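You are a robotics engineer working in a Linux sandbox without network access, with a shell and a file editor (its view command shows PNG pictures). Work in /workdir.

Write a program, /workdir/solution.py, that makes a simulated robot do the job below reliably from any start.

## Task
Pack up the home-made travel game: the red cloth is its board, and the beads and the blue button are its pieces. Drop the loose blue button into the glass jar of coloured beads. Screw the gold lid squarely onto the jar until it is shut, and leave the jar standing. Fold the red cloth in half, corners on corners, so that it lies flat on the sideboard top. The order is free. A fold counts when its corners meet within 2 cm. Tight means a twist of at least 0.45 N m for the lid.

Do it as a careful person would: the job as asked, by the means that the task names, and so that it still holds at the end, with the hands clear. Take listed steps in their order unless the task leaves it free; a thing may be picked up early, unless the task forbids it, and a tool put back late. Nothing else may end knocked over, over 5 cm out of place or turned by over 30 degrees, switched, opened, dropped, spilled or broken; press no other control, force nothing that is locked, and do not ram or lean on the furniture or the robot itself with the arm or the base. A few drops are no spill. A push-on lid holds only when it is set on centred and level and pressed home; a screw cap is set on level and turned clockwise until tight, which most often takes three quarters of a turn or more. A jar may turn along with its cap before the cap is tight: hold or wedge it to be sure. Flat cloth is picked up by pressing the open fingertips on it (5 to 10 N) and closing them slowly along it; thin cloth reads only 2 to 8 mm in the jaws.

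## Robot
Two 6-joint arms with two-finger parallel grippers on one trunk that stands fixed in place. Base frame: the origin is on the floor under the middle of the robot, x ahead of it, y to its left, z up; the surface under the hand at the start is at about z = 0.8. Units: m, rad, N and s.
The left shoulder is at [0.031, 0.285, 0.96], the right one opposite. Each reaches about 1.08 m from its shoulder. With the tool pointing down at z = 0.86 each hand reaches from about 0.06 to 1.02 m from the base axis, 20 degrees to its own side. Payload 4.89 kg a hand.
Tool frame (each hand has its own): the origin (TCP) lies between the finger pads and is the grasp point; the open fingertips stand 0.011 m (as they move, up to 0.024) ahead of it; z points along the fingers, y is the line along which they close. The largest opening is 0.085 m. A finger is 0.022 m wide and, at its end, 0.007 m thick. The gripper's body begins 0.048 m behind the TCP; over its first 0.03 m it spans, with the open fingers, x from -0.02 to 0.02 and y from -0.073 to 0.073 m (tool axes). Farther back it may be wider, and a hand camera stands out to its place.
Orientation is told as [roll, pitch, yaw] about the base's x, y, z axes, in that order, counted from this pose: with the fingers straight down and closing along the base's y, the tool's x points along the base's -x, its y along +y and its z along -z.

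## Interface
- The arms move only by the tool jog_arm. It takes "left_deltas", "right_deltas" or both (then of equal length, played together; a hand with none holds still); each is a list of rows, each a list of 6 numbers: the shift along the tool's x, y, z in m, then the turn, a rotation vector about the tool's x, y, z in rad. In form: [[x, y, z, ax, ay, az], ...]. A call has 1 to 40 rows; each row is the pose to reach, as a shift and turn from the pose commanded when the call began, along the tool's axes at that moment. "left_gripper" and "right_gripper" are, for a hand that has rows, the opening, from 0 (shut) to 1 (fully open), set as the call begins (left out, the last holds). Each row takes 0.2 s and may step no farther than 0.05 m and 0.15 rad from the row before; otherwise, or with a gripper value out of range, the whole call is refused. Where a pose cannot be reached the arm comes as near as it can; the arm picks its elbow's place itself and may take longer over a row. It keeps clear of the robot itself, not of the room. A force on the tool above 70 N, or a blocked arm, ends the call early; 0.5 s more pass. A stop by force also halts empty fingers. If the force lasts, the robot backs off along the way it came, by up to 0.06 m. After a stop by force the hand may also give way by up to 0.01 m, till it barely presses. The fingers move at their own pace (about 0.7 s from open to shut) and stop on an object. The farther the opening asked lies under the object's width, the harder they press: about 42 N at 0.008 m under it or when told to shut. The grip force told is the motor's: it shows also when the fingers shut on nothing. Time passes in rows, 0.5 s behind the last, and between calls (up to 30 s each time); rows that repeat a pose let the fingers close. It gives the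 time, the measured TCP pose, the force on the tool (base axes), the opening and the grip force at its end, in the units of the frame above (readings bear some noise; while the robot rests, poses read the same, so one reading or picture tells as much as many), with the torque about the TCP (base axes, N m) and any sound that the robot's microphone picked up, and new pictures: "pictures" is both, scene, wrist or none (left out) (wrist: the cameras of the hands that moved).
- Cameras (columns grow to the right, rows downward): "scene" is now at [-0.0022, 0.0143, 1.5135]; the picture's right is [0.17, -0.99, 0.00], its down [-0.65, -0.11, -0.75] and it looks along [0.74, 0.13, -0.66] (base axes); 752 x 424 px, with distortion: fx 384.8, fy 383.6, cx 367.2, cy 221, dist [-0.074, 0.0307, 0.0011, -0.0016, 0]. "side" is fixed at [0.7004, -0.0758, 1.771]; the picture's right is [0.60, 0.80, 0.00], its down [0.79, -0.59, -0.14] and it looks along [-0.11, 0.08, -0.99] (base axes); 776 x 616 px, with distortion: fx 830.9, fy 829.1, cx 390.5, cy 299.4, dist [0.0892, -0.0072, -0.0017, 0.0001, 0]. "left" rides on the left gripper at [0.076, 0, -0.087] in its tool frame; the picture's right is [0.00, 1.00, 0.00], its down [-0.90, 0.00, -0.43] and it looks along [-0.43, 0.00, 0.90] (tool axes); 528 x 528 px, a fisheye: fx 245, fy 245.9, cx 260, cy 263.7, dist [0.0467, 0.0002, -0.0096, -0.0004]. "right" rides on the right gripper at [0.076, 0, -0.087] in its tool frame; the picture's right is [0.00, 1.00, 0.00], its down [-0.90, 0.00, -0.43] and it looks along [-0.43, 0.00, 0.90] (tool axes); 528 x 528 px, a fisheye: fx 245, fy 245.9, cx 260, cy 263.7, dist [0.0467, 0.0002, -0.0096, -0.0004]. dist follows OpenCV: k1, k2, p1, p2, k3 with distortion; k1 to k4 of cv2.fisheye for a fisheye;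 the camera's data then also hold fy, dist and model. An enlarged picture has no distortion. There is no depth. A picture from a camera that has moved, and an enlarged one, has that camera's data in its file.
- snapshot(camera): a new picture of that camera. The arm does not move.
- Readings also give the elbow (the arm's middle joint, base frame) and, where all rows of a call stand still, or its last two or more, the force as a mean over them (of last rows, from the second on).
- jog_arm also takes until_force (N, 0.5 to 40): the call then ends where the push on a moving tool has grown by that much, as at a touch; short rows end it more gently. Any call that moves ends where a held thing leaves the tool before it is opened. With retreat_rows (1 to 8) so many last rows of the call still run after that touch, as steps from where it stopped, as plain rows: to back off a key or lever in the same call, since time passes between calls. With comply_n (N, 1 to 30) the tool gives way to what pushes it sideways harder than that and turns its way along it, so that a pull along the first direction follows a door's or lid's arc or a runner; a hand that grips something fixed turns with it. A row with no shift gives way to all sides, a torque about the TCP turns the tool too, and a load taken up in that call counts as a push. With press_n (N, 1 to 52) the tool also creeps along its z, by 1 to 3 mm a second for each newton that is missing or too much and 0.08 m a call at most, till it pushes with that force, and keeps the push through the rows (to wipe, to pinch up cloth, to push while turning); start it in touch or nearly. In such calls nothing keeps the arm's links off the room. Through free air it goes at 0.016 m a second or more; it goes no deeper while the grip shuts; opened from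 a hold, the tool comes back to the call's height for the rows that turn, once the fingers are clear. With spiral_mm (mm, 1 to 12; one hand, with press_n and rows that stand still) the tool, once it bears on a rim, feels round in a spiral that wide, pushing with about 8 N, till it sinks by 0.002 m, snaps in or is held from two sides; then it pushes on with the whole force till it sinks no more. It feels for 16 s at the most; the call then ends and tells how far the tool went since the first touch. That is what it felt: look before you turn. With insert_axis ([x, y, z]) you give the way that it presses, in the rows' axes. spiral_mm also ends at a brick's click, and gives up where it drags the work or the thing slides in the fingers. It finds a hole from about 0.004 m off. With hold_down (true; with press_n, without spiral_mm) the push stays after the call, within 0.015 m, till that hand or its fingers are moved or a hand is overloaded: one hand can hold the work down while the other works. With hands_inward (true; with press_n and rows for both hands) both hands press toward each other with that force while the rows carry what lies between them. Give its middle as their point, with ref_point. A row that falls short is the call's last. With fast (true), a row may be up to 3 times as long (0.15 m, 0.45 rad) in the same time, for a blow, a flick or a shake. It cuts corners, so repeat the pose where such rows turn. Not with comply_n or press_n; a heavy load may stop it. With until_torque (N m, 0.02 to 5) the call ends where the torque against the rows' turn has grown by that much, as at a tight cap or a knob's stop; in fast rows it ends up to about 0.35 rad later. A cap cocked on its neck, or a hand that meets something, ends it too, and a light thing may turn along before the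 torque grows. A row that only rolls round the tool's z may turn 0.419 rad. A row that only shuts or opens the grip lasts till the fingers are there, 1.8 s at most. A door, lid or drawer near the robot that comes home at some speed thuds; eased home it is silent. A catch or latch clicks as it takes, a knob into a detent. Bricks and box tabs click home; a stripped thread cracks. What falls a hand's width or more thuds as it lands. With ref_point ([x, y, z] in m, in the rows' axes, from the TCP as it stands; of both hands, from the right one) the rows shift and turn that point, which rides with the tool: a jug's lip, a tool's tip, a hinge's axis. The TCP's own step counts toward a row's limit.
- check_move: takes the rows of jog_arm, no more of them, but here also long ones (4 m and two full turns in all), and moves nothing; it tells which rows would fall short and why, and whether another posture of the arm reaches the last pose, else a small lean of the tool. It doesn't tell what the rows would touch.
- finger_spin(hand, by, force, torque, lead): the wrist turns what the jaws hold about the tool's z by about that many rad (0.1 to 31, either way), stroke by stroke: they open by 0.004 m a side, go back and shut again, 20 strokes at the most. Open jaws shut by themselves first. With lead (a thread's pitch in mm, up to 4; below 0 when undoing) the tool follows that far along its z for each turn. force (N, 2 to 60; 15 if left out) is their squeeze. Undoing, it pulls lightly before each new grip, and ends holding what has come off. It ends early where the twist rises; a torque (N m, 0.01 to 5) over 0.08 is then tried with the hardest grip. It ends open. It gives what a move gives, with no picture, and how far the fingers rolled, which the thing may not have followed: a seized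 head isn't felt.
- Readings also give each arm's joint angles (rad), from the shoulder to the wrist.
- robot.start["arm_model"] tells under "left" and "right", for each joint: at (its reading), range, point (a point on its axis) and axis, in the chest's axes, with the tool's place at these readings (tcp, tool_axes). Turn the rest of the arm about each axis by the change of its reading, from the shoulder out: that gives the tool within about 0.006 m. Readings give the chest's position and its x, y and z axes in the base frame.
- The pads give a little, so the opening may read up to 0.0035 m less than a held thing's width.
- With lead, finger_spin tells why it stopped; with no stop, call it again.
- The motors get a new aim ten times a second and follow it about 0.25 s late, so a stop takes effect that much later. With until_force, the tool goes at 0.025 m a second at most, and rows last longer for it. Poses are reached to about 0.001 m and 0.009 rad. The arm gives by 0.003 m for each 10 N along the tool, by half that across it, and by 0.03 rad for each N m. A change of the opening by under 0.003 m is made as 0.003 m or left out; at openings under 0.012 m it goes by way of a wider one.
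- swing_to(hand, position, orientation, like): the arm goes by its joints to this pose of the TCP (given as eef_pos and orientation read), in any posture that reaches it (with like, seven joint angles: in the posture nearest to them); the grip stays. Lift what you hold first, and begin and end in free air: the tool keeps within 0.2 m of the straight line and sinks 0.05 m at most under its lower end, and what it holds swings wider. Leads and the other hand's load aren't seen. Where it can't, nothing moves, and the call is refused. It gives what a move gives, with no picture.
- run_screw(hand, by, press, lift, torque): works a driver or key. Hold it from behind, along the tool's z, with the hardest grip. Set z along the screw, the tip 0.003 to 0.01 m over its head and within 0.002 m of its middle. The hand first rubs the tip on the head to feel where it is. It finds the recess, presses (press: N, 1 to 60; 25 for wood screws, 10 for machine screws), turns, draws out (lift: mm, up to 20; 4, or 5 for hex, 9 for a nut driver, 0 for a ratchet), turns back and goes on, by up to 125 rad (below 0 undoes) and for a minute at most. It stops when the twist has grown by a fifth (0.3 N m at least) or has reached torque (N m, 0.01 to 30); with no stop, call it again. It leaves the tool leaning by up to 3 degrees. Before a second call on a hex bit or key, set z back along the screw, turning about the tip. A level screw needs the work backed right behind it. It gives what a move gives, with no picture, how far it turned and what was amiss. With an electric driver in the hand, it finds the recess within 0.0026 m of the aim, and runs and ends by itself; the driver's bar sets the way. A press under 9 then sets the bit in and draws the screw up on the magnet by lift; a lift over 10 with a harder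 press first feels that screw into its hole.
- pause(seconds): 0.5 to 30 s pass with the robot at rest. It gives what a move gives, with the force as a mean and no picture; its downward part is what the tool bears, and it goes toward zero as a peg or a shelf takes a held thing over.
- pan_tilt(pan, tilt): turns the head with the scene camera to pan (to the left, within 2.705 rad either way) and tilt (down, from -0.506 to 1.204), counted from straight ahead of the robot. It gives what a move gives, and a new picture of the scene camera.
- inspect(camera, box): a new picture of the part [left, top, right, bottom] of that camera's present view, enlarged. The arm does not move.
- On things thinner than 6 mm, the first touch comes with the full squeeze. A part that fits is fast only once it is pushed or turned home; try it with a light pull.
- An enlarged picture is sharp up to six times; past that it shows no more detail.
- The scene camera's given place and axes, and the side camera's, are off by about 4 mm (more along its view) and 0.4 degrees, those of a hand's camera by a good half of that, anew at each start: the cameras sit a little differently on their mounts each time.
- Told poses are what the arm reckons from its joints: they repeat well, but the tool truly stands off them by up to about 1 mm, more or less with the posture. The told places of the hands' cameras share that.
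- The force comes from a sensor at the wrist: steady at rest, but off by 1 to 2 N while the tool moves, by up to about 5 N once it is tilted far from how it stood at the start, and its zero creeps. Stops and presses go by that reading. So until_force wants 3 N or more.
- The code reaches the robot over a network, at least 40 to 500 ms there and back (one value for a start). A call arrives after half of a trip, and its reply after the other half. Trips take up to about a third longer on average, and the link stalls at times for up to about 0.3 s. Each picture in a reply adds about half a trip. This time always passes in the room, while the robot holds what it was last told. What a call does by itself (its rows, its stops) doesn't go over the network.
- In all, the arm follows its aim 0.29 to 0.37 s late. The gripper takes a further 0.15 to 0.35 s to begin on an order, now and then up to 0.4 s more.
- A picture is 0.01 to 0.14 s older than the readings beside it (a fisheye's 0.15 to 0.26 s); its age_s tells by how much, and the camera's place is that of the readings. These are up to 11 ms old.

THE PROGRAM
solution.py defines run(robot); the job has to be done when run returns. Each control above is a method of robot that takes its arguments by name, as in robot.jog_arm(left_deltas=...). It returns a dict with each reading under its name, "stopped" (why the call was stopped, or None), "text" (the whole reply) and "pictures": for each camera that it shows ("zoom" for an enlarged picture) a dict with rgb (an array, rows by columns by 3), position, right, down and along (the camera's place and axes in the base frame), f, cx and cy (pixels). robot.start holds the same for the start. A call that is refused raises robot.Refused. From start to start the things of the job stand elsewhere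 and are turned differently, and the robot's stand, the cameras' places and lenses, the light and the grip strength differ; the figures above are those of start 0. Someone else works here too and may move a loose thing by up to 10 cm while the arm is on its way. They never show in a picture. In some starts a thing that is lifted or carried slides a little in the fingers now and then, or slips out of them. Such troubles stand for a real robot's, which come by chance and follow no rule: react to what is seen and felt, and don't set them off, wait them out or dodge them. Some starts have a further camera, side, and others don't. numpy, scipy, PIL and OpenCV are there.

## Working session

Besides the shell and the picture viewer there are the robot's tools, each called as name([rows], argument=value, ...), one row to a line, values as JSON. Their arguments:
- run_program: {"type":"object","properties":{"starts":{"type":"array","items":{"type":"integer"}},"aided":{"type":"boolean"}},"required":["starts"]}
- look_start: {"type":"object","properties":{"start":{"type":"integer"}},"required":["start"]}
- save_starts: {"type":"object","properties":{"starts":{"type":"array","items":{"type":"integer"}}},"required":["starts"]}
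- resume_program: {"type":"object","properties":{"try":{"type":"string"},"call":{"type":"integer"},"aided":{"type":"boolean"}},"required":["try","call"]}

Start 0 reads:
t: 0.0
left_eef_pos: [0.5301, 0.1817, 1.1479]
left_orientation: [0.0, 0.002, 0.0]
left_force: [0.0, 0.0, 0.0]
left_ft_torque: [0.0, 0.0, 0.0]
left_width: 0.0853
left_finger_force: 0.0
left_joint angles: [0.211, 0.042, 0.0, 1.515, 1.555, 1.569, 0.211]
left_elbow: [0.0759, 0.409, 1.3851]
right_eef_pos: [0.5221, -0.2043, 1.1916]
right_orientation: [0.0, 0.002, -0.002]
right_force: [0.0, 0.0, 0.0]
right_ft_torque: [0.0, 0.0, 0.0]
right_width: 0.0853
right_finger_force: 0.1
right_joint angles: [0.171, 0.007, 0.0, 1.438, 1.445, 1.569, 0.171]
right_elbow: [0.062, -0.413, 1.3852]
chest position: [-0.0002, -0.0002, 0.96]
chest axes: [[1.0, -0.0002, 0.0], [0.0002, 1.0, 0.0], [0.0, 0.0, 1.0]]
head pan, tilt: [0.169, 0.723]
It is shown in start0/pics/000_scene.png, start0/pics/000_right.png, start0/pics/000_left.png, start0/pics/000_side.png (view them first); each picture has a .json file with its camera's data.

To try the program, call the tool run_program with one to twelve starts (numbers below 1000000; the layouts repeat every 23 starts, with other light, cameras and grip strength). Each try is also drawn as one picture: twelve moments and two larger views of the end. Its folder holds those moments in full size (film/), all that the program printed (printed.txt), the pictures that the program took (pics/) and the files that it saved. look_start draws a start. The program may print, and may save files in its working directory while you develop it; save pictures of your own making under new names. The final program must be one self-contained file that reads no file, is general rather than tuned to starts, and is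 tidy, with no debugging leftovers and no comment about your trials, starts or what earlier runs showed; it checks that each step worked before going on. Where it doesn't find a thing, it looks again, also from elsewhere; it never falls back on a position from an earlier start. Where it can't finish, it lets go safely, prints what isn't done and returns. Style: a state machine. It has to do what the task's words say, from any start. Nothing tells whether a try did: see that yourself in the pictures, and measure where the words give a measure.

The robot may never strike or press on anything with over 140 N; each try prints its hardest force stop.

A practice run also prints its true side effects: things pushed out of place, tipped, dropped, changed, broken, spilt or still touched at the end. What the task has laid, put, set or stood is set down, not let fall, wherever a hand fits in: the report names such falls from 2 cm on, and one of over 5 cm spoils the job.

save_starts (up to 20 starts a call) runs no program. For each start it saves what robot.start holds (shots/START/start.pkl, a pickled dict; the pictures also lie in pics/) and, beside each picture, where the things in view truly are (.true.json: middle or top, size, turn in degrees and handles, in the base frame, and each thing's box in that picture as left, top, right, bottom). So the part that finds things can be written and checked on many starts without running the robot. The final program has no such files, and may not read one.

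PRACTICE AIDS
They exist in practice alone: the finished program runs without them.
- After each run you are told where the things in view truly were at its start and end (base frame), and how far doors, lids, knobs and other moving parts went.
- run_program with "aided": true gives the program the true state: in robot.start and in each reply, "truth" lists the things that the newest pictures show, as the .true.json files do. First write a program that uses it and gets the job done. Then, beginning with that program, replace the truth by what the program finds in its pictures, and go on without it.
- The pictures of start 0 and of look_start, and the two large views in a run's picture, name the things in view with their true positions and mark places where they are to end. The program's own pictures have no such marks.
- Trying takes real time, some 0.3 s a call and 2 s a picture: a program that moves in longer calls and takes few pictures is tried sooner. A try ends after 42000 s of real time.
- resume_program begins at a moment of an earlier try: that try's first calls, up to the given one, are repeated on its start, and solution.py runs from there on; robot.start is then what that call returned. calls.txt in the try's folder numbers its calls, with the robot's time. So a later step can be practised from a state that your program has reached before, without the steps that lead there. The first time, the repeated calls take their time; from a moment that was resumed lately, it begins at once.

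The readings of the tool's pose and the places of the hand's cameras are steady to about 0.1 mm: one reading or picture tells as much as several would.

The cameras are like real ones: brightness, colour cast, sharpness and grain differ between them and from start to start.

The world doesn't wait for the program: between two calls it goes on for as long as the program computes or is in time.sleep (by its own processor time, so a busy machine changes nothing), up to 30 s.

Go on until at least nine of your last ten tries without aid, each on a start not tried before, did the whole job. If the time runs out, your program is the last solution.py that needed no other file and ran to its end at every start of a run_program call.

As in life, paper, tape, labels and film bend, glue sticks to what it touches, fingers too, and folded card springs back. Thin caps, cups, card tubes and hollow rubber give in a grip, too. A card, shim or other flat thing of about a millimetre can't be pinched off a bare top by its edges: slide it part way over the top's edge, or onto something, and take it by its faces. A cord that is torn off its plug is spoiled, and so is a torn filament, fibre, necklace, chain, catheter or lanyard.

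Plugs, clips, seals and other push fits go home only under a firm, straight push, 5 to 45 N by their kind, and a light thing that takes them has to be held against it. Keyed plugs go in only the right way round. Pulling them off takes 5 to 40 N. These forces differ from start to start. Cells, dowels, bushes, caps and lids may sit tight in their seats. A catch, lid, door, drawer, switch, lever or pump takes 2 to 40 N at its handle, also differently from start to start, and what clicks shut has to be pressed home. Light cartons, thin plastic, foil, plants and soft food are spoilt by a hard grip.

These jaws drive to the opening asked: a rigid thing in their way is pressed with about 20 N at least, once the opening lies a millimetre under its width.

```bash
cd /workdir; ls -laR . | head -50; cat start0/pics/*.json; nproc; free -g; python3 -c "import cv2, numpy, scipy; print(cv2.__version__, numpy.__version__, scipy.__version__)"
```

```text
.:
total 16
drwxr-xr-x  4 agent agent 4096 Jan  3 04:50 .
drwxr-xr-x 22 root  root  4096 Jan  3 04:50 ..
drwxr-xr-x  2 agent agent 4096 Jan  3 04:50 pics
drwxr-xr-x  3 agent agent 4096 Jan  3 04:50 start0

./pics:
total 8
drwxr-xr-x 2 agent agent 4096 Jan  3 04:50 .
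drwxr-xr-x 4 agent agent 4096 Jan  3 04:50 ..

./start0:
total 12
drwxr-xr-x 3 agent agent 4096 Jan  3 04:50 .
drwxr-xr-x 4 agent agent 4096 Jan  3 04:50 ..
drwxr-xr-x 2 agent agent 4096 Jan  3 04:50 pics

./start0/pics:
total 1764
drwxr-xr-x 2 agent agent   4096 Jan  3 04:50 .
drwxr-xr-x 3 agent agent   4096 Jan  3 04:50 ..
-rw-r--r-- 1 agent agent    274 Jan  1  1970 000_left.json
-rw-r--r-- 1 agent agent 371589 Jan  1  1970 000_left.png
-rw-r--r-- 1 agent agent    274 Jan  1  1970 000_right.json
-rw-r--r-- 1 agent agent 363716 Jan  1  1970 000_right.png
-rw-r--r-- 1 agent agent    276 Jan  1  1970 000_scene.json
-rw-r--r-- 1 agent agent 409448 Jan  1  1970 000_scene.png
-rw-r--r-- 1 agent agent    275 Jan  1  1970 000_side.json
-rw-r--r-- 1 agent agent 633791 Jan  1  1970 000_side.png
{"position": [0.4541, 0.1811, 1.2355], "right": [-0.0003, 1.0, -0.0014], "down": [0.9034, 0.0009, 0.4287], "along": [0.4287, -0.0011, -0.9034], "f": 245.0, "cx": 260.0, "cy": 263.7, "fy": 245.9, "dist": [0.0467, 0.0002, -0.0096, -0.0004], "model": "fisheye", "age_s": 0.152}{"position": [0.4449, -0.2045, 1.2786], "right": [0.0011, 1.0, -0.0001], "down": [0.9029, -0.001, 0.4298], "along": [0.4298, -0.0006, -0.9029], "f": 245.0, "cx": 260.0, "cy": 263.7, "fy": 245.9, "dist": [0.0467, 0.0002, -0.0096, -0.0004], "model": "fisheye", "age_s": 0.239}{"position": [-0.0022, 0.0143, 1.5135], "right": [0.1676, -0.9859, 0.0], "down": [-0.6518, -0.1108, -0.7503], "along": [0.7397, 0.1258, -0.6611], "f": 384.8, "cx": 367.2, "cy": 221.0, "fy": 383.6, "dist": [-0.074, 0.0307, 0.0011, -0.0016, 0], "model": "radial", "age_s": 0.03}{"position": [0.7004, -0.0758, 1.771], "right": [0.597, 0.8022, 0.0], "down": [0.7947, -0.5914, -0.1367], "along": [-0.1096, 0.0816, -0.9906], "f": 830.9, "cx": 390.5, "cy": 299.4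, "fy": 829.1, "dist": [0.0892, -0.0072, -0.0017, 0.0001, 0], "model": "radial", "age_s": 0.092}2
               total        used        free      shared  buff/cache   available
Mem:               3           0           3           0           0           3
Swap:              0           0           0
4.12.0 2.3.5 1.16.1
```

View /workdir/start0/pics/000_scene.png

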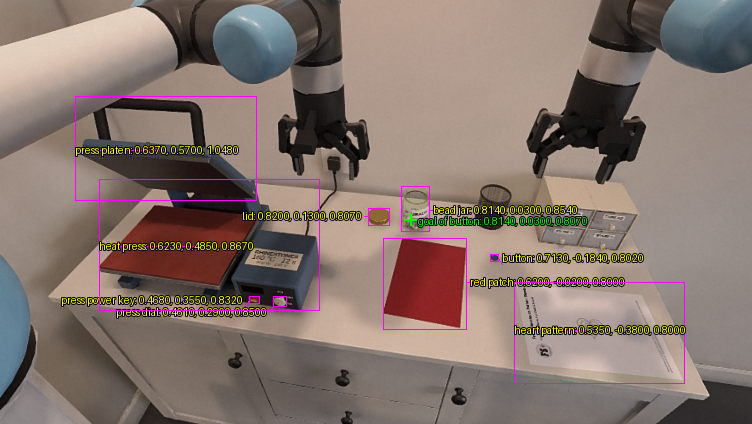

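View /workdir/start0/pics/000_right.png

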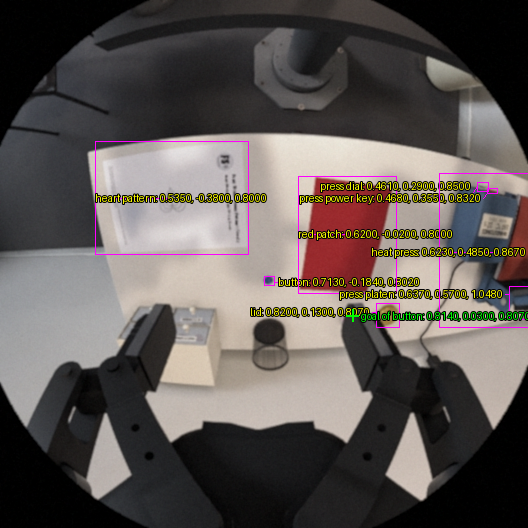

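View /workdir/start0/pics/000_left.png

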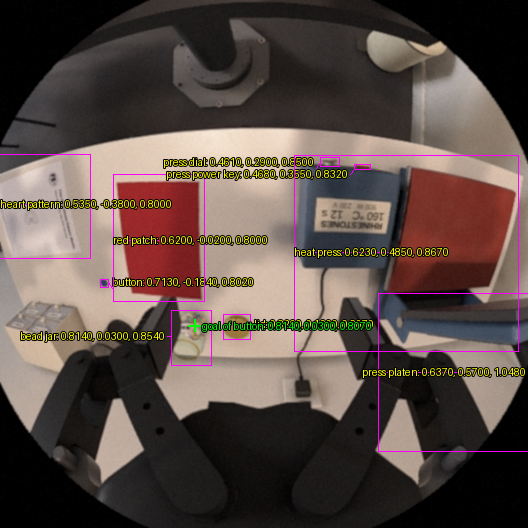

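View /workdir/start0/pics/000_side.png

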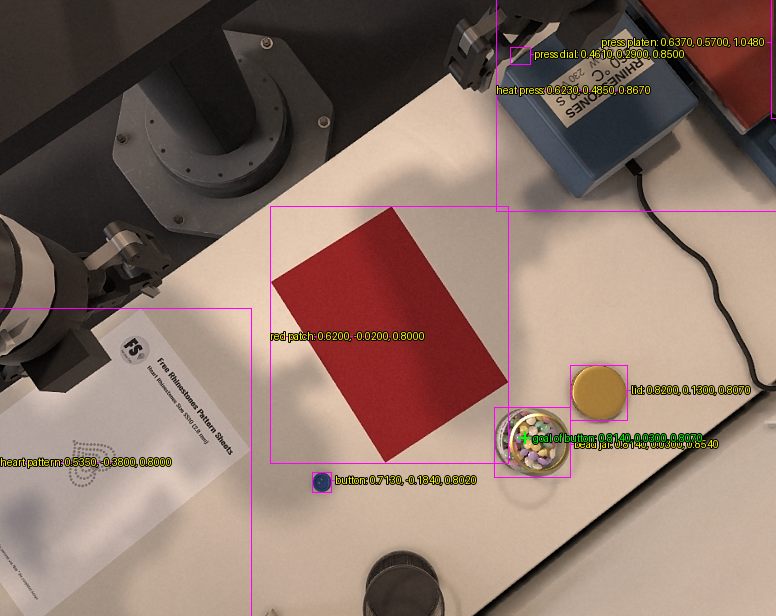

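save_starts(starts=[0,1,2,3,4,5,6,7,8,9,10,11])

```text
shots/0: start.pkl, pics/000_scene.true.json, pics/000_right.true.json, pics/000_left.true.json, pics/000_side.true.json
shots/1: start.pkl, pics/000_scene.true.json, pics/000_right.true.json, pics/000_left.true.json, pics/000_side.true.json
shots/2: start.pkl, pics/000_scene.true.json, pics/000_right.true.json, pics/000_left.true.json, pics/000_side.true.json
shots/3: start.pkl, pics/000_scene.true.json, pics/000_right.true.json, pics/000_left.true.json, pics/000_side.true.json
shots/4: start.pkl, pics/000_scene.true.json, pics/000_right.true.json, pics/000_left.true.json, pics/000_side.true.json
shots/5: start.pkl, pics/000_scene.true.json, pics/000_right.true.json, pics/000_left.true.json, pics/000_side.true.json
shots/6: start.pkl, pics/000_scene.true.json, pics/000_right.true.json, pics/000_left.true.json, pics/000_side.true.json
shots/7: start.pkl, pics/000_scene.true.json, pics/000_right.true.json, pics/000_left.true.json, pics/000_side.true.json
shots/8: start.pkl, pics/000_scene.true.json, pics/000_right.true.json, pics/000_left.true.json, pics/000_side.true.json
shots/9: start.pkl, pics/000_scene.true.json, pics/000_right.true.json, pics/000_left.true.json, pics/000_side.true.json
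shots/10: start.pkl, pics/000_scene.true.json, pics/000_right.true.json, pics/000_left.true.json, pics/000_side.true.json
shots/11: start.pkl, pics/000_scene.true.json, pics/000_right.true.json, pics/000_left.true.json, pics/000_side.true.json
```

```bash
cd /workdir; ls -R shots/0; cat shots/0/pics/000_scene.true.json; echo; cat shots/1/pics/000_side.true.json; python3 -c "
import pickle
s=pickle.load(open('shots/0/start.pkl','rb'))
for k,v in s.items():
    if k=='pictures':
        for c,p in v.items(): print(c,{a:(b.shape if a=='rgb' else b) for a,b in p.items()})
    else: print(repr(k),':',v)
"
```

```text
shots/0:
pics
start.pkl

shots/0/pics:
000_left.json
000_left.png
000_left.true.json
000_right.json
000_right.png
000_right.true.json
000_scene.json
000_scene.png
000_scene.true.json
000_side.json
000_side.png
000_side.true.json
{"time_s": 0.0, "things": [{"name": "button", "centre": [0.713, -0.184, 0.802], "size": [0.022, 0.021, 0.004], "yaw": -161.0, "tilt": 0, "foot_top_z": [0.8, 0.804], "box": [490, 254, 498, 261]}, {"name": "bead jar", "centre": [0.814, 0.03, 0.854], "size": [0.072, 0.072, 0.108], "yaw": -67.0, "tilt": 0, "foot_top_z": [0.8, 0.908], "box": [401, 186, 429, 231]}, {"name": "red patch", "centre": [0.62, -0.02, 0.8], "corners": [[0.751, 0.056, 0.8], [0.501, 0.073, 0.8], [0.489, -0.096, 0.8], [0.739, -0.114, 0.8]], "top_z": 0.801, "own_corners": [[0.489, -0.096, 0.8], [0.739, -0.114, 0.8], [0.751, 0.056, 0.8], [0.501, 0.073, 0.8]], "lies_open": 1.0, "box": [383, 238, 466, 329]}, {"name": "sideboard top", "top": [0.67, 0.15, 0.8], "size": [1.38, 0.508], "yaw": -90.0}, {"name": "press dial", "centre": [0.461, 0.29, 0.85], "handles": [[0.459, 0.29, 0.85]], "moves": "turns", "axis": [1.0, 0.0, 0.0], "pivot": [0.469, 0.29, 0.85], "now": 0.0, "shut_open":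 [0.0, 270.0], "box": [273, 296, 286, 306]}, {"name": "press power key", "centre": [0.468, 0.355, 0.832], "handles": [[0.465, 0.355, 0.832]], "moves": "slides", "axis": [1.0, 0.0, 0.0], "now": -0.0, "shut_open": [0.0, 0.002], "box": [249, 296, 259, 303]}, {"name": "press platen", "centre": [0.637, 0.57, 1.048], "handles": [[0.623, 0.57, 1.205]], "moves": "turns", "axis": [0.0, 1.0, 0.0], "pivot": [0.735, 0.57, 0.91], "now": 55.0, "shut_open": [0.0, 55.0], "box": [75, 96, 256, 200]}, {"name": "heat press", "centre": [0.623, 0.485, 0.867], "size": [0.47, 0.335, 0.135], "yaw": -90.0, "tilt": 0, "foot_top_z": [0.8, 0.935], "box": [99, 179, 319, 310]}, {"name": "heart pattern", "centre": [0.535, -0.38, 0.8], "corners": [[0.645, -0.525, 0.8], [0.635, -0.228, 0.8], [0.425, -0.235, 0.8], [0.435, -0.532, 0.8]], "top_z": 0.8, "own_corners": [[0.425, -0.235, 0.8], [0.435, -0.532, 0.8], [0.645, -0.525, 0.8], [0.635, -0.228, 0.8]], "lies_open": 1.0, "box": [514, 282, 684, 383]}, {"name": "lid", "centre": [0.82, 0.13, 0.807], "size": [0.061, 0.061, 0.015], "yaw": -90.0, "tilt": 0, "foot_top_z": [0.8, 0.815], "box": [368, 208, 389, 225]}]}
{"time_s": 0.0, "things": [{"name": "button", "centre": [0.847, -0.107, 0.802], "size": [0.022, 0.021, 0.004], "yaw": -113.0, "tilt": 0, "foot_top_z": [0.8, 0.804], "box": [393, 438, 407, 452]}, {"name": "bead jar", "centre": [0.914, -0.029, 0.854], "size": [0.072, 0.072, 0.108], "yaw": -109.0, "tilt": 0, "foot_top_z": [0.8, 0.908], "box": [441, 441, 496, 500]}, {"name": "red patch", "centre": [0.67, -0.02, 0.8], "corners": [[0.801, 0.056, 0.8], [0.551, 0.073, 0.8], [0.539, -0.096, 0.8], [0.789, -0.114, 0.8]], "top_z": 0.801, "own_corners": [[0.539, -0.096, 0.8], [0.789, -0.114, 0.8], [0.801, 0.056, 0.8], [0.551, 0.073, 0.8]], "lies_open": 1.0, "box":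 [326, 225, 483, 411]}, {"name": "sideboard top", "top": [0.72, 0.15, 0.8], "size": [1.38, 0.508], "yaw": -90.0}, {"name": "press dial", "centre": [0.511, 0.29, 0.85], "handles": [[0.509, 0.29, 0.85]], "moves": "turns", "axis": [1.0, 0.0, 0.0], "pivot": [0.519, 0.29, 0.85], "now": 0.0, "shut_open": [0.0, 270.0], "box": [539, 130, 556, 140]}, {"name": "heart pattern", "centre": [0.585, -0.38, 0.8], "corners": [[0.695, -0.525, 0.8], [0.685, -0.228, 0.8], [0.475, -0.235, 0.8], [0.485, -0.532, 0.8]], "top_z": 0.8, "own_corners": [[0.475, -0.235, 0.8], [0.485, -0.532, 0.8], [0.695, -0.525, 0.8], [0.685, -0.228, 0.8]], "lies_open": 1.0, "box": [48, 259, 285, 470]}, {"name": "press power key", "centre": [0.518, 0.355, 0.832], "handles": [[0.515, 0.355, 0.832]], "moves": "slides", "axis": [1.0, 0.0, 0.0], "now": -0.0, "shut_open": [0.0, 0.002]}, {"name": "press platen", "centre": [0.687, 0.57, 1.048], "handles": [[0.673, 0.57, 1.205]], "moves": "turns", "axis": [0.0, 1.0, 0.0], "pivot": [0.785, 0.57, 0.91], "now": 55.0, "shut_open": [0.0, 55.0], "box": [727, 50, 806, 230]}]}'stopped' : None
'text' : t: 0.0
left_eef_pos: [0.5301, 0.1817, 1.1479]
left_orientation: [0.0, 0.002, 0.0]
left_force: [0.0, 0.0, 0.0]
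left_ft_torque: [0.0, 0.0, 0.0]
left_width: 0.0853
left_finger_force: 0.0
left_joint angles: [0.211, 0.042, 0.0, 1.515, 1.555, 1.569, 0.211]
left_elbow: [0.0759, 0.409, 1.3851]
right_eef_pos: [0.5221, -0.2043, 1.1916]
right_orientation: [0.0, 0.002, -0.002]
right_force: [0.0, 0.0, 0.0]
right_ft_torque: [0.0, 0.0, 0.0]
right_width: 0.0853
right_finger_force: 0.1
right_joint angles: [0.171, 0.007, 0.0, 1.438, 1.445, 1.569, 0.171]
right_elbow: [0.062, -0.413, 1.3852]
chest position: [-0.0002, -0.0002, 0.96]
chest axes: [[1.0, -0.0002, 0.0], [0.0002, 1.0, 0.0], [0.0, 0.0, 1.0]]
head pan, tilt: [0.169, 0.723]
't' : 0.0
'left_eef_pos' : [0.5301, 0.1817, 1.1479]
'left_orientation' : [0.0, 0.002, 0.0]
'left_force' : [0.0, 0.0, 0.0]
'left_ft_torque' : [0.0, 0.0, 0.0]
'left_width' : 0.0853
'left_finger_force' : 0.0
'left_joint angles' : [0.211, 0.042, 0.0, 1.515, 1.555, 1.569, 0.211]
'left_elbow' : [0.0759, 0.409, 1.3851]
'right_eef_pos' : [0.5221, -0.2043, 1.1916]
'right_orientation' : [0.0, 0.002, -0.002]
'right_force' : [0.0, 0.0, 0.0]
'right_ft_torque' : [0.0, 0.0, 0.0]
'right_width' : 0.0853
'right_finger_force' : 0.1
'right_joint angles' : [0.171, 0.007, 0.0, 1.438, 1.445, 1.569, 0.171]
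'right_elbow' : [0.062, -0.413, 1.3852]
'chest position' : [-0.0002, -0.0002, 0.96]
'chest axes' : [[1.0, -0.0002, 0.0], [0.0002, 1.0, 0.0], [0.0, 0.0, 1.0]]
'head pan, tilt' : [0.169, 0.723]
scene {'position': array([-0.0022,  0.0143,  1.5135]), 'right': array([ 0.1676, -0.9859,  0.    ]), 'down': array([-0.6518, -0.1108, -0.7503]), 'along': array([ 0.7397,  0.1258, -0.6611]), 'f': 384.8, 'cx': 367.2, 'cy': 221.0, 'fy': 383.6, 'dist': array([-0.074 ,  0.0307,  0.0011, -0.0016,  0.    ]), 'model': 'radial', 'age_s': 0.03, 'rgb': (424, 752, 3)}
right {'position': array([ 0.4449, -0.2045,  1.2786]), 'right': array([ 1.1e-03,  1.0e+00, -1.0e-04]), 'down': array([ 0.9029, -0.001 ,  0.4298]), 'along': array([ 4.298e-01, -6.000e-04, -9.029e-01]), 'f': 245.0, 'cx': 260.0, 'cy': 263.7, 'fy': 245.9, 'dist': array([ 0.0467,  0.0002, -0.0096, -0.0004]), 'model': 'fisheye', 'age_s': 0.239, 'rgb': (528, 528, 3)}
left {'position': array([0.4541, 0.1811, 1.2355]), 'right': array([-3.0e-04,  1.0e+00, -1.4e-03]), 'down': array([9.034e-01, 9.000e-04, 4.287e-01]), 'along': array([ 0.4287, -0.0011, -0.9034]), 'f': 245.0, 'cx': 260.0, 'cy': 263.7, 'fy': 245.9, 'dist': array([ 0.0467,  0.0002, -0.0096, -0.0004]), 'model': 'fisheye', 'age_s': 0.152, 'rgb': (528, 528, 3)}
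side {'position': array([ 0.7004, -0.0758,  1.771 ]), 'right': array([0.597 , 0.8022, 0.    ]), 'down': array([ 0.7947, -0.5914, -0.1367]), 'along': array([-0.1096,  0.0816, -0.9906]), 'f': 830.9, 'cx': 390.5, 'cy': 299.4, 'fy': 829.1, 'dist': array([ 0.0892, -0.0072, -0.0017,  0.0001,  0.    ]), 'model': 'radial', 'age_s': 0.092, 'rgb': (616, 776, 3)}
'arm_model' : {'left': {'at': [0.21171, 0.04276, 0.0, 1.51442, 1.55509, 1.56992, 0.21171], 'range': [[-2.96706, 2.96706], [-1.65806, 1.95477], [0.0, 0.0], [0.03491, 2.86234], [-1.15192, 4.76475], [-2.96706, 2.96706], [-3.05433, 3.05433]], 'point': [[0.06, 0.42, 0.0], [0.031, 0.2851, 0.0], [0.031, 0.2851, 0.0], [0.0763, 0.4093, 0.4246], [0.4595, 0.327, 0.43], [0.4328, 0.2028, 0.43], [0.5304, 0.1818, 0.3298]], 'axis': [[0.0, 0.0, -1.0], [0.2101, 0.9777, 0.0], [0.0, 0.0, 0.0], [0.2101, 0.9777, 0.0], [-0.2101, -0.9777, 0.0], [0.9777, -0.2101, -0.002], [0.0022, 0.0005, 1.0]], 'slides': [False, False, False, False, False, False, False], 'tcp': [0.5301, 0.1817, 0.1877], 'tool_axes': [[-1.0, 0.0, 0.0022], [0.0, 1.0, -0.0005], [-0.0022, -0.0005, -1.0]]}, 'right': {'at': [0.17069, 0.0075, 0.0, 1.43867, 1.44531, 1.56975, 0.17157], 'range': [[-2.96706, 2.96706], [-1.65806, 1.95477], [0.0, 0.0], [0.03491, 2.86234], [-1.15192, 4.76475], [-2.96706, 2.96706], [-3.05433, 3.05433]], 'point': [[0.06, -0.42, 0.0], [0.0366, -0.284, 0.0], [0.0366, -0.284, 0.0], [0.0619, -0.4126, 0.425], [0.4452, -0.3465, 0.4737], [0.4237, -0.2214, 0.4737], [0.5221, -0.2043, 0.3736]], 'axis': [[0.0, 0.0, 1.0], [-0.1698, 0.9855, 0.0], [0.0, 0.0, 0.0], [-0.1698, 0.9855, 0.0], [0.1698, -0.9855, 0.0], [-0.9855, -0.1698, 0.0009], [-0.0011, 0.0008, -1.0]], 'slides': [False, False, False, False, False, False, False], 'tcp': [0.522, -0.2042, 0.2316], 'tool_axes': [[-1.0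, 0.0009, 0.0011], [0.0009, 1.0, 0.0008], [-0.0011, 0.0008, -1.0]]}}
```

save_starts(starts=[12,13,14,15,16,17,18,19,20,21,22,23,24,25,26,27,28,29,30,31])

```text
shots/12: start.pkl, pics/000_scene.true.json, pics/000_right.true.json, pics/000_left.true.json, pics/000_side.true.json
shots/13: start.pkl, pics/000_scene.true.json, pics/000_right.true.json, pics/000_left.true.json, pics/000_side.true.json
shots/14: start.pkl, pics/000_scene.true.json, pics/000_right.true.json, pics/000_left.true.json, pics/000_side.true.json
shots/15: start.pkl, pics/000_scene.true.json, pics/000_right.true.json, pics/000_left.true.json, pics/000_side.true.json
shots/16: start.pkl, pics/000_scene.true.json, pics/000_right.true.json, pics/000_left.true.json, pics/000_side.true.json
shots/17: start.pkl, pics/000_scene.true.json, pics/000_right.true.json, pics/000_left.true.json, pics/000_side.true.json
shots/18: start.pkl, pics/000_scene.true.json, pics/000_right.true.json, pics/000_left.true.json, pics/000_side.true.json
shots/19: start.pkl, pics/000_scene.true.json, pics/000_right.true.json, pics/000_left.true.json, pics/000_side.true.json
shots/20: start.pkl, pics/000_scene.true.json, pics/000_right.true.json, pics/000_left.true.json, pics/000_side.true.json
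shots/21: start.pkl, pics/000_scene.true.json, pics/000_right.true.json, pics/000_left.true.json, pics/000_side.true.json
shots/22: start.pkl, pics/000_scene.true.json, pics/000_right.true.json, pics/000_left.true.json, pics/000_side.true.json
shots/23: start.pkl, pics/000_scene.true.json, pics/000_right.true.json, pics/000_left.true.json, pics/000_side.true.json
shots/24: start.pkl, pics/000_scene.true.json, pics/000_right.true.json, pics/000_left.true.json, pics/000_side.true.json
shots/25: start.pkl, pics/000_scene.true.json, pics/000_right.true.json, pics/000_left.true.json, pics/000_side.true.json
shots/26: start.pkl, pics/000_scene.true.json, pics/000_right.true.json, pics/000_left.true.json, pics/000_side.true.json
shots/27: start.pkl, pics/000_scene.true.json, pics/000_right.true.json, pics/000_left.true.json, pics/000_side.true.json
shots/28: start.pkl, pics/000_scene.true.json, pics/000_right.true.json, pics/000_left.true.json, pics/000_side.true.json
shots/29: start.pkl, pics/000_scene.true.json, pics/000_right.true.json, pics/000_left.true.json, pics/000_side.true.json
shots/30: start.pkl, pics/000_scene.true.json, pics/000_right.true.json, pics/000_left.true.json, pics/000_side.true.json
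shots/31: start.pkl, pics/000_scene.true.json, pics/000_right.true.json, pics/000_left.true.json, pics/000_side.true.json
```

```bash
cd /workdir; mkdir -p dev; cat > dev/common.py <<'E'
import pickle, json, glob, numpy as np
def load(s):
    st=pickle.load(open(f'/workdir/shots/{s}/start.pkl','rb'))
    T={}
    for f in glob.glob(f'/workdir/shots/{s}/pics/*.true.json'):
        for t in json.load(open(f))['things']: T[t['name']]=t
    return st,T
E
cat > dev/summ.py <<'E'
from common import *
import cv2
ims=[]
for s in range(32):
    st,T=load(s)
    c=np.array(T['red patch']['own_corners'])
    d=c[1]-c[0]
    print(s,'btn',T['button']['centre'],T['button']['size'],'jar',T['bead jar']['centre'],T['bead jar']['size'][1:],T['bead jar']['yaw'],'lid',T['lid']['centre'],T['lid']['size'][1:],'cloth',T['red patch']['centre'],np.round([np.linalg.norm(d),np.linalg.norm(c[2]-c[1]),np.degrees(np.arctan2(d[1],d[0]))],3))
    print('    top',T['sideboard top']['top'],T['sideboard top']['yaw'],'press',T.get('heat press',{}).get('centre'),'paper',T['heart pattern']['centre'],st['left_eef_pos'],st['right_eef_pos'],st['head pan, tilt'],list(st['pictures']),st['chest position'],[k for k in T if k not in('button','bead jar','red patch','sideboard top','lid','heat press','heart pattern','press dial','press power key','press platen')])
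    ims.append(st['pictures']['scene']['rgb'])
for k in range(2):
    sub=[cv2.putText(cv2.resize(i,(564,318),interpolation=cv2.INTER_AREA),str(k*12+j),(5,25),0,0.8,(255,255,0),2) for j,i in enumerate(ims[k*12:k*12+12])]
    M=np.vstack([np.hstack(sub[r*3:r*3+3]) for r in range(4)])
    cv2.imwrite(f'/workdir/dev/m{k}.png',M[...,::-1])
E
cd dev; python3 summ.py
```

```text
0 btn [0.713, -0.184, 0.802] [0.022, 0.021, 0.004] jar [0.814, 0.03, 0.854] [0.072, 0.108] -67.0 lid [0.82, 0.13, 0.807] [0.061, 0.015] cloth [0.62, -0.02, 0.8] [ 0.251  0.17  -4.118]
    top [0.67, 0.15, 0.8] -90.0 press [0.623, 0.485, 0.867] paper [0.535, -0.38, 0.8] [0.5301, 0.1817, 1.1479] [0.5221, -0.2043, 1.1916] [0.169, 0.723] ['scene', 'right', 'left', 'side'] [-0.0002, -0.0002, 0.96] []Traceback (most recent call last):
  File "/workdir/dev/summ.py", line 8, in <module>
    print(s,'btn',T['button']['centre'],T['button']['size'],'jar',T['bead jar']['centre'],T['bead jar']['size'][1:],T['bead jar']['yaw'],'lid',T['lid']['centre'],T['lid']['size'][1:],'cloth',T['red patch']['centre'],np.round([np.linalg.norm(d),np.linalg.norm(c[2]-c[1]),np.degrees(np.arctan2(d[1],d[0]))],3))
                                                                                                                                               ~^^^^^^^
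KeyError: 'lid'
```

View /workdir/dev/m0.png

```text
The path /workdir/dev/m0.png does not exist. Please provide a valid path.
```

```bash
cd /workdir; cat > dev/summ.py <<'E'
from common import *
import cv2, collections
ims=[]
for s in range(32):
    st,T=load(s)
    T=collections.defaultdict(lambda:collections.defaultdict(lambda:'??'),T)
    c=np.array(T['red patch']['own_corners'])
    d=c[1]-c[0]
    print(s,'btn',T['button']['centre'][:2],'jar',T['bead jar']['centre'][:2],T['bead jar']['size'][1:],T['bead jar']['yaw'],'lid',T['lid']['centre'][:2],T['lid']['size'][1:],T['lid']['yaw'],'cloth',T['red patch']['centre'],np.round([np.linalg.norm(d),np.linalg.norm(c[2]-c[1]),np.degrees(np.arctan2(d[1],d[0]))],3))
    print('    top',T['sideboard top']['top'],T['sideboard top']['yaw'],'press',T['heat press']['centre'][:2],'paper',T['heart pattern']['centre'][:2],np.round(st['left_eef_pos'],2),np.round(st['right_eef_pos'],2),st['head pan, tilt'],len(st['pictures']),[k for k in T if k not in('button','bead jar','red patch','sideboard top','lid','heat press','heart pattern','press dial','press power key','press platen')])
    ims.append(st['pictures']['scene']['rgb'])
for k in range(2):
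    sub=[cv2.putText(cv2.resize(i,(564,318),interpolation=cv2.INTER_AREA),str(k*12+j),(5,25),0,0.8,(255,255,0),2) for j,i in enumerate(ims[k*12:k*12+12])]
    M=np.vstack([np.hstack(sub[r*3:r*3+3]) for r in range(4)])
    cv2.imwrite(f'/workdir/dev/m{k}.png',M[...,::-1])
E
cd dev; python3 summ.py
```

```text
0 btn [0.713, -0.184] jar [0.814, 0.03] [0.072, 0.108] -67.0 lid [0.82, 0.13] [0.061, 0.015] -90.0 cloth [0.62, -0.02, 0.8] [ 0.251  0.17  -4.118]
    top [0.67, 0.15, 0.8] -90.0 press [0.623, 0.485] paper [0.535, -0.38] [0.53 0.18 1.15] [ 0.52 -0.2   1.19] [0.169, 0.723] 4 []
1 btn [0.847, -0.107] jar [0.914, -0.029] [0.072, 0.108] -109.0 lid ?? ? ?? cloth [0.67, -0.02, 0.8] [ 0.251  0.17  -4.118]
    top [0.72, 0.15, 0.8] -90.0 press ?? paper [0.585, -0.38] [0.53 0.19 1.19] [ 0.51 -0.23  1.15] [0.157, 0.768] 4 []
2 btn [0.667, -0.219] jar [0.841, -0.058] [0.072, 0.108] 164.0 lid ?? ? ?? cloth [0.62, -0.07, 0.8] [ 0.251  0.17  -4.118]
    top [0.67, 0.1, 0.8] -90.0 press [0.623, 0.435] paper [0.535, -0.43] [0.53 0.19 1.16] [ 0.51 -0.32  1.17] [0.134, 0.845] 4 []
3 btn [0.875, -0.053] jar [0.789, -0.01] [0.072, 0.108] -28.0 lid ?? ? ?? cloth [0.62, 0.03, 0.8] [ 0.251  0.17  -4.118]
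    top [0.67, 0.2, 0.8] -90.0 press [0.623, 0.535] paper [0.535, -0.33] [0.54 0.32 1.21] [ 0.53 -0.19  1.19] [0.024, 0.895] 4 []
4 btn [0.78, -0.158] jar [0.837, 0.034] [0.072, 0.108] 29.0 lid ?? ? ?? cloth [0.62, -0.02, 0.8] [ 0.251  0.17  -4.118]
    top [0.67, 0.15, 0.8] -90.0 press ?? paper ?? [0.52 0.2  1.2 ] [ 0.45 -0.14  1.22] [0.15, 0.705] 4 []
5 btn [0.83, -0.186] jar [1.002, 0.183] [0.072, 0.108] -95.0 lid ?? ? ?? cloth [0.72, -0.02, 0.8] [ 0.251  0.17  -4.118]
    top [0.77, 0.15, 0.8] -90.0 press [0.722, 0.485] paper [0.635, -0.38] [0.51 0.24 1.16] [ 0.53 -0.17  1.13] [-0.03, 0.822] 4 []
6 btn [0.6, -0.244] jar [0.796, -0.121] [0.072, 0.108] 126.0 lid ?? ? ?? cloth [0.62, -0.07, 0.8] [ 0.251  0.17  -4.118]
    top [0.67, 0.1, 0.8] -90.0 press [0.623, 0.435] paper [0.535, -0.43] [0.52 0.21 1.2 ] [ 0.61 -0.39  1.17] [0.091, 0.768] 4 ['thread spool', 'small buttons drawer', 'small thread drawer', 'pot lid', 'trimmings box', 'small stones drawer', 'small spares drawer']
7 btn [0.498, -0.149] jar [0.813, 0.068] [0.072, 0.108] -14.0 lid ?? ? ?? cloth [0.62, 0.03, 0.8] [ 0.251  0.17  -4.118]
    top [0.67, 0.2, 0.8] -90.0 press [0.623, 0.535] paper [0.535, -0.33] [0.56 0.36 1.2 ] [ 0.52 -0.22  1.14] [-0.503, 0.913] 4 ['thread spool', 'small buttons drawer']
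8 btn [0.909, -0.126] jar [0.805, -0.06] [0.072, 0.108] 49.0 lid ?? ? ?? cloth [0.62, -0.07, 0.8] [ 0.251  0.17  -4.118]
    top [0.67, 0.1, 0.8] -90.0 press [0.623, 0.435] paper [0.535, -0.43] [0.54 0.15 1.15] [ 0.58 -0.33  1.13] [0.094, 0.822] 4 ['small buttons drawer', 'thread spool', 'pot lid', 'small thread drawer', 'trimmings box', 'pen pot', 'small stones drawer']
9 btn [0.771, -0.371] jar [0.811, 0.031] [0.072, 0.108] 75.0 lid ?? ? ?? cloth [0.671, -0.02, 0.8] [ 0.251  0.17  -4.118]
    top [0.72, 0.15, 0.8] -90.0 press ?? paper ?? [0.49 0.26 1.22] [ 0.45 -0.14  1.2 ] [0.07, 0.579] 4 []
10 btn [0.878, -0.215] jar [0.91, -0.108] [0.072, 0.108] 160.0 lid ?? ? ?? cloth [0.72, -0.07, 0.8] [ 0.251  0.17  -4.118]
    top [0.77, 0.1, 0.8] -90.0 press [0.723, 0.435] paper [0.635, -0.43] [0.52 0.22 1.18] [ 0.5  -0.32  1.21] [0.084, 0.834] 4 []
11 btn [0.525, -0.204] jar [0.781, -0.219] [0.072, 0.108] 68.0 lid ?? ? ?? cloth [0.67, -0.02, 0.8] [ 0.251  0.17  -4.118]
    top [0.72, 0.15, 0.8] -90.0 press ?? paper [0.585, -0.38] [0.47 0.09 1.14] [ 0.5  -0.26  1.21] [0.169, 0.705] 4 []
12 btn [0.772, -0.323] jar [0.821, -0.085] [0.072, 0.108] 170.0 lid ?? ? ?? cloth [0.62, -0.07, 0.8] [ 0.251  0.17  -4.118]
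    top [0.67, 0.1, 0.8] -90.0 press ?? paper [0.535, -0.43] [0.46 0.1  1.2 ] [ 0.47 -0.31  1.14] [0.089, 0.873] 4 []
13 btn [0.747, -0.391] jar [0.893, -0.081] [0.072, 0.108] 81.0 lid ?? ? ?? cloth [0.67, -0.02, 0.8] [ 0.251  0.17  -4.118]
    top [0.72, 0.15, 0.8] -90.0 press ?? paper [0.585, -0.38] [0.53 0.17 1.18] [ 0.54 -0.32  1.14] [0.106, 0.648] 4 ['thread spool', 'small buttons drawer']
14 btn [0.723, -0.279] jar [0.843, 0.03] [0.072, 0.108] 121.0 lid ?? ? ?? cloth [0.67, 0.03, 0.8] [ 0.251  0.17  -4.118]
    top [0.72, 0.2, 0.8] -90.0 press [0.673, 0.535] paper [0.585, -0.33] [0.57 0.33 1.16] [ 0.52 -0.21  1.13] [-0.063, 0.665] 4 []
15 btn [0.796, -0.355] jar [0.839, 0.018] [0.072, 0.108] 32.0 lid ?? ? ?? cloth [0.67, -0.02, 0.8] [ 0.251  0.17  -4.118]
    top [0.72, 0.15, 0.8] -90.0 press [0.672, 0.485] paper ?? [0.59 0.26 1.14] [ 0.45 -0.16  1.21] [0.155, 0.808] 4 ['heat press cord']
16 btn [0.747, -0.439] jar [0.812, 0.015] [0.072, 0.108] -168.0 lid [0.87, 0.13] [0.061, 0.015] -90.0 cloth [0.67, -0.02, 0.8] [ 0.25   0.17  -4.135]
    top [0.72, 0.15, 0.8] -90.0 press [0.673, 0.485] paper [0.585, -0.38] [0.62 0.23 1.13] [ 0.59 -0.33  1.18] [0.164, 0.686] 4 ['heat press cord', 'thread spool', 'heat press plug', 'small buttons drawer']
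17 btn [0.868, -0.268] jar [0.805, -0.052] [0.072, 0.108] -174.0 lid ?? ? ?? cloth [0.62, -0.02, 0.8] [ 0.251  0.17  -4.118]
    top [0.67, 0.15, 0.8] -90.0 press ?? paper [0.535, -0.38] [0.53 0.19 1.2 ] [ 0.53 -0.19  1.14] [0.115, 0.658] 4 ['small buttons drawer', 'pen pot']
18 btn [0.74, -0.27] jar [0.729, 0.161] [0.072, 0.108] -77.0 lid ?? ? ?? cloth [0.62, -0.02, 0.8] [ 0.251  0.17  -4.118]
    top [0.67, 0.15, 0.8] -90.0 press [0.622, 0.485] paper [0.535, -0.38] [0.47 0.31 1.12] [ 0.53 -0.19  1.14] [0.105, 0.913] 4 ['small buttons drawer', 'pen pot']
19 btn [0.511, -0.188] jar [0.786, -0.033] [0.072, 0.108] -2.0 lid [0.82, 0.13] [0.061, 0.015] -90.0 cloth [0.62, -0.02, 0.8] [ 0.251  0.17  -4.118]
    top [0.67, 0.15, 0.8] -90.0 press [0.622, 0.485] paper [0.535, -0.38] [0.58 0.21 1.16] [ 0.53 -0.19  1.18] [0.148, 0.714] 4 ['heat press cord', 'heat press plug']
20 btn [0.66, -0.181] jar [0.839, -0.021] [0.072, 0.108] -15.0 lid ?? ? ?? cloth [0.67, -0.02, 0.8] [ 0.251  0.17  -4.118]
    top [0.72, 0.15, 0.8] -90.0 press [0.673, 0.485] paper [0.585, -0.38] [0.53 0.18 1.16] [ 0.52 -0.21  1.18] [0.127, 0.805] 4 []
21 btn [0.734, -0.246] jar [0.912, 0.01] [0.072, 0.108] -132.0 lid ?? ? ?? cloth [0.67, 0.03, 0.8] [ 0.251  0.17  -4.118]
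    top [0.72, 0.2, 0.8] -90.0 press ?? paper [0.585, -0.33] [0.51 0.24 1.22] [ 0.52 -0.2   1.19] [0.003, 0.723] 4 []
22 btn [0.706, -0.321] jar [0.79, 0.023] [0.072, 0.108] -163.0 lid [0.82, 0.18] [0.061, 0.015] -90.0 cloth [0.62, 0.03, 0.8] [ 0.251  0.17  -4.118]
    top [0.67, 0.2, 0.8] -90.0 press ?? paper [0.535, -0.33] [0.57 0.2  1.16] [ 0.54 -0.16  1.13] [-0.469, 1.07] 4 ['small buttons drawer', 'thread spool', 'pen pot', 'heat press cord']
23 btn [0.713, -0.184] jar [0.814, 0.03] [0.072, 0.108] -67.0 lid ?? ? ?? cloth [0.62, -0.02, 0.8] [ 0.251  0.17  -4.118]
    top [0.67, 0.15, 0.8] -90.0 press ?? paper [0.535, -0.38] [0.51 0.23 1.21] [ 0.51 -0.23  1.14] [0.112, 0.728] 4 ['small buttons drawer', 'thread spool']
24 btn [0.847, -0.107] jar [0.914, -0.029] [0.072, 0.108] -109.0 lid ?? ? ?? cloth [0.67, -0.02, 0.8] [ 0.251  0.17  -4.118]
    top [0.72, 0.15, 0.8] -90.0 press [0.673, 0.485] paper [0.585, -0.38] [0.58 0.29 1.19] [ 0.6  -0.18  1.12] [0.129, 0.813] 4 ['pen pot', 'small buttons drawer', 'pot lid', 'thread spool']
25 btn [0.667, -0.219] jar [0.841, -0.058] [0.072, 0.108] 164.0 lid [0.82, 0.08] [0.061, 0.015] -90.0 cloth [0.62, -0.07, 0.8] [ 0.251  0.17  -4.118]
    top [0.67, 0.1, 0.8] -90.0 press [0.623, 0.435] paper [0.535, -0.43] [0.54 0.15 1.13] [ 0.52 -0.22  1.14] [0.075, 0.86] 4 ['heat press cord']
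26 btn [0.875, -0.053] jar [0.789, -0.01] [0.072, 0.108] -28.0 lid ?? ? ?? cloth [0.62, 0.03, 0.8] [ 0.251  0.17  -4.118]
    top [0.67, 0.2, 0.8] -90.0 press [0.622, 0.535] paper [0.535, -0.33] [0.5  0.26 1.18] [ 0.54 -0.15  1.16] [-0.066, 0.913] 4 ['small buttons drawer']
27 btn [0.78, -0.158] jar [0.837, 0.034] [0.072, 0.108] 29.0 lid ?? ? ?? cloth [0.62, -0.02, 0.8] [ 0.251  0.17  -4.118]
    top [0.67, 0.15, 0.8] -90.0 press [0.623, 0.485] paper [0.535, -0.38] [0.5  0.25 1.15] [ 0.57 -0.28  1.16] [0.143, 0.641] 4 ['thread spool', 'small buttons drawer', 'small thread drawer', 'trimmings box', 'pen pot', 'small stones drawer']
28 btn [0.83, -0.186] jar [1.002, 0.183] [0.072, 0.108] -95.0 lid ?? ? ?? cloth [0.72, -0.02, 0.8] [ 0.251  0.17  -4.118]
    top [0.77, 0.15, 0.8] -90.0 press [0.723, 0.485] paper [0.635, -0.38] [0.48 0.3  1.16] [ 0.52 -0.2   1.18] [-0.227, 0.597] 4 []
29 btn [0.6, -0.244] jar [0.796, -0.121] [0.072, 0.108] 126.0 lid ?? ? ?? cloth [0.62, -0.07, 0.8] [ 0.251  0.17  -4.118]
    top [0.67, 0.1, 0.8] -90.0 press [0.623, 0.435] paper [0.535, -0.43] [0.53 0.18 1.19] [ 0.59 -0.34  1.15] [0.131, 0.648] 4 ['thread spool', 'small buttons drawer', 'pot lid', 'small thread drawer', 'trimmings box', 'small stones drawer', 'pen pot']
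30 btn [0.498, -0.149] jar [0.813, 0.068] [0.072, 0.108] -14.0 lid ?? ? ?? cloth [0.62, 0.03, 0.8] [ 0.251  0.17  -4.118]
    top [0.67, 0.2, 0.8] -90.0 press [0.623, 0.535] paper [0.535, -0.33] [0.47 0.31 1.19] [ 0.52 -0.22  1.2 ] [-0.237, 0.789] 4 []
31 btn [0.909, -0.126] jar [0.805, -0.06] [0.072, 0.108] 49.0 lid ?? ? ?? cloth [0.62, -0.07, 0.8] [ 0.251  0.17  -4.118]
    top [0.67, 0.1, 0.8] -90.0 press [0.623, 0.435] paper [0.535, -0.43] [0.52 0.22 1.22] [ 0.49 -0.27  1.19] [0.11, 0.756] 4 []
```

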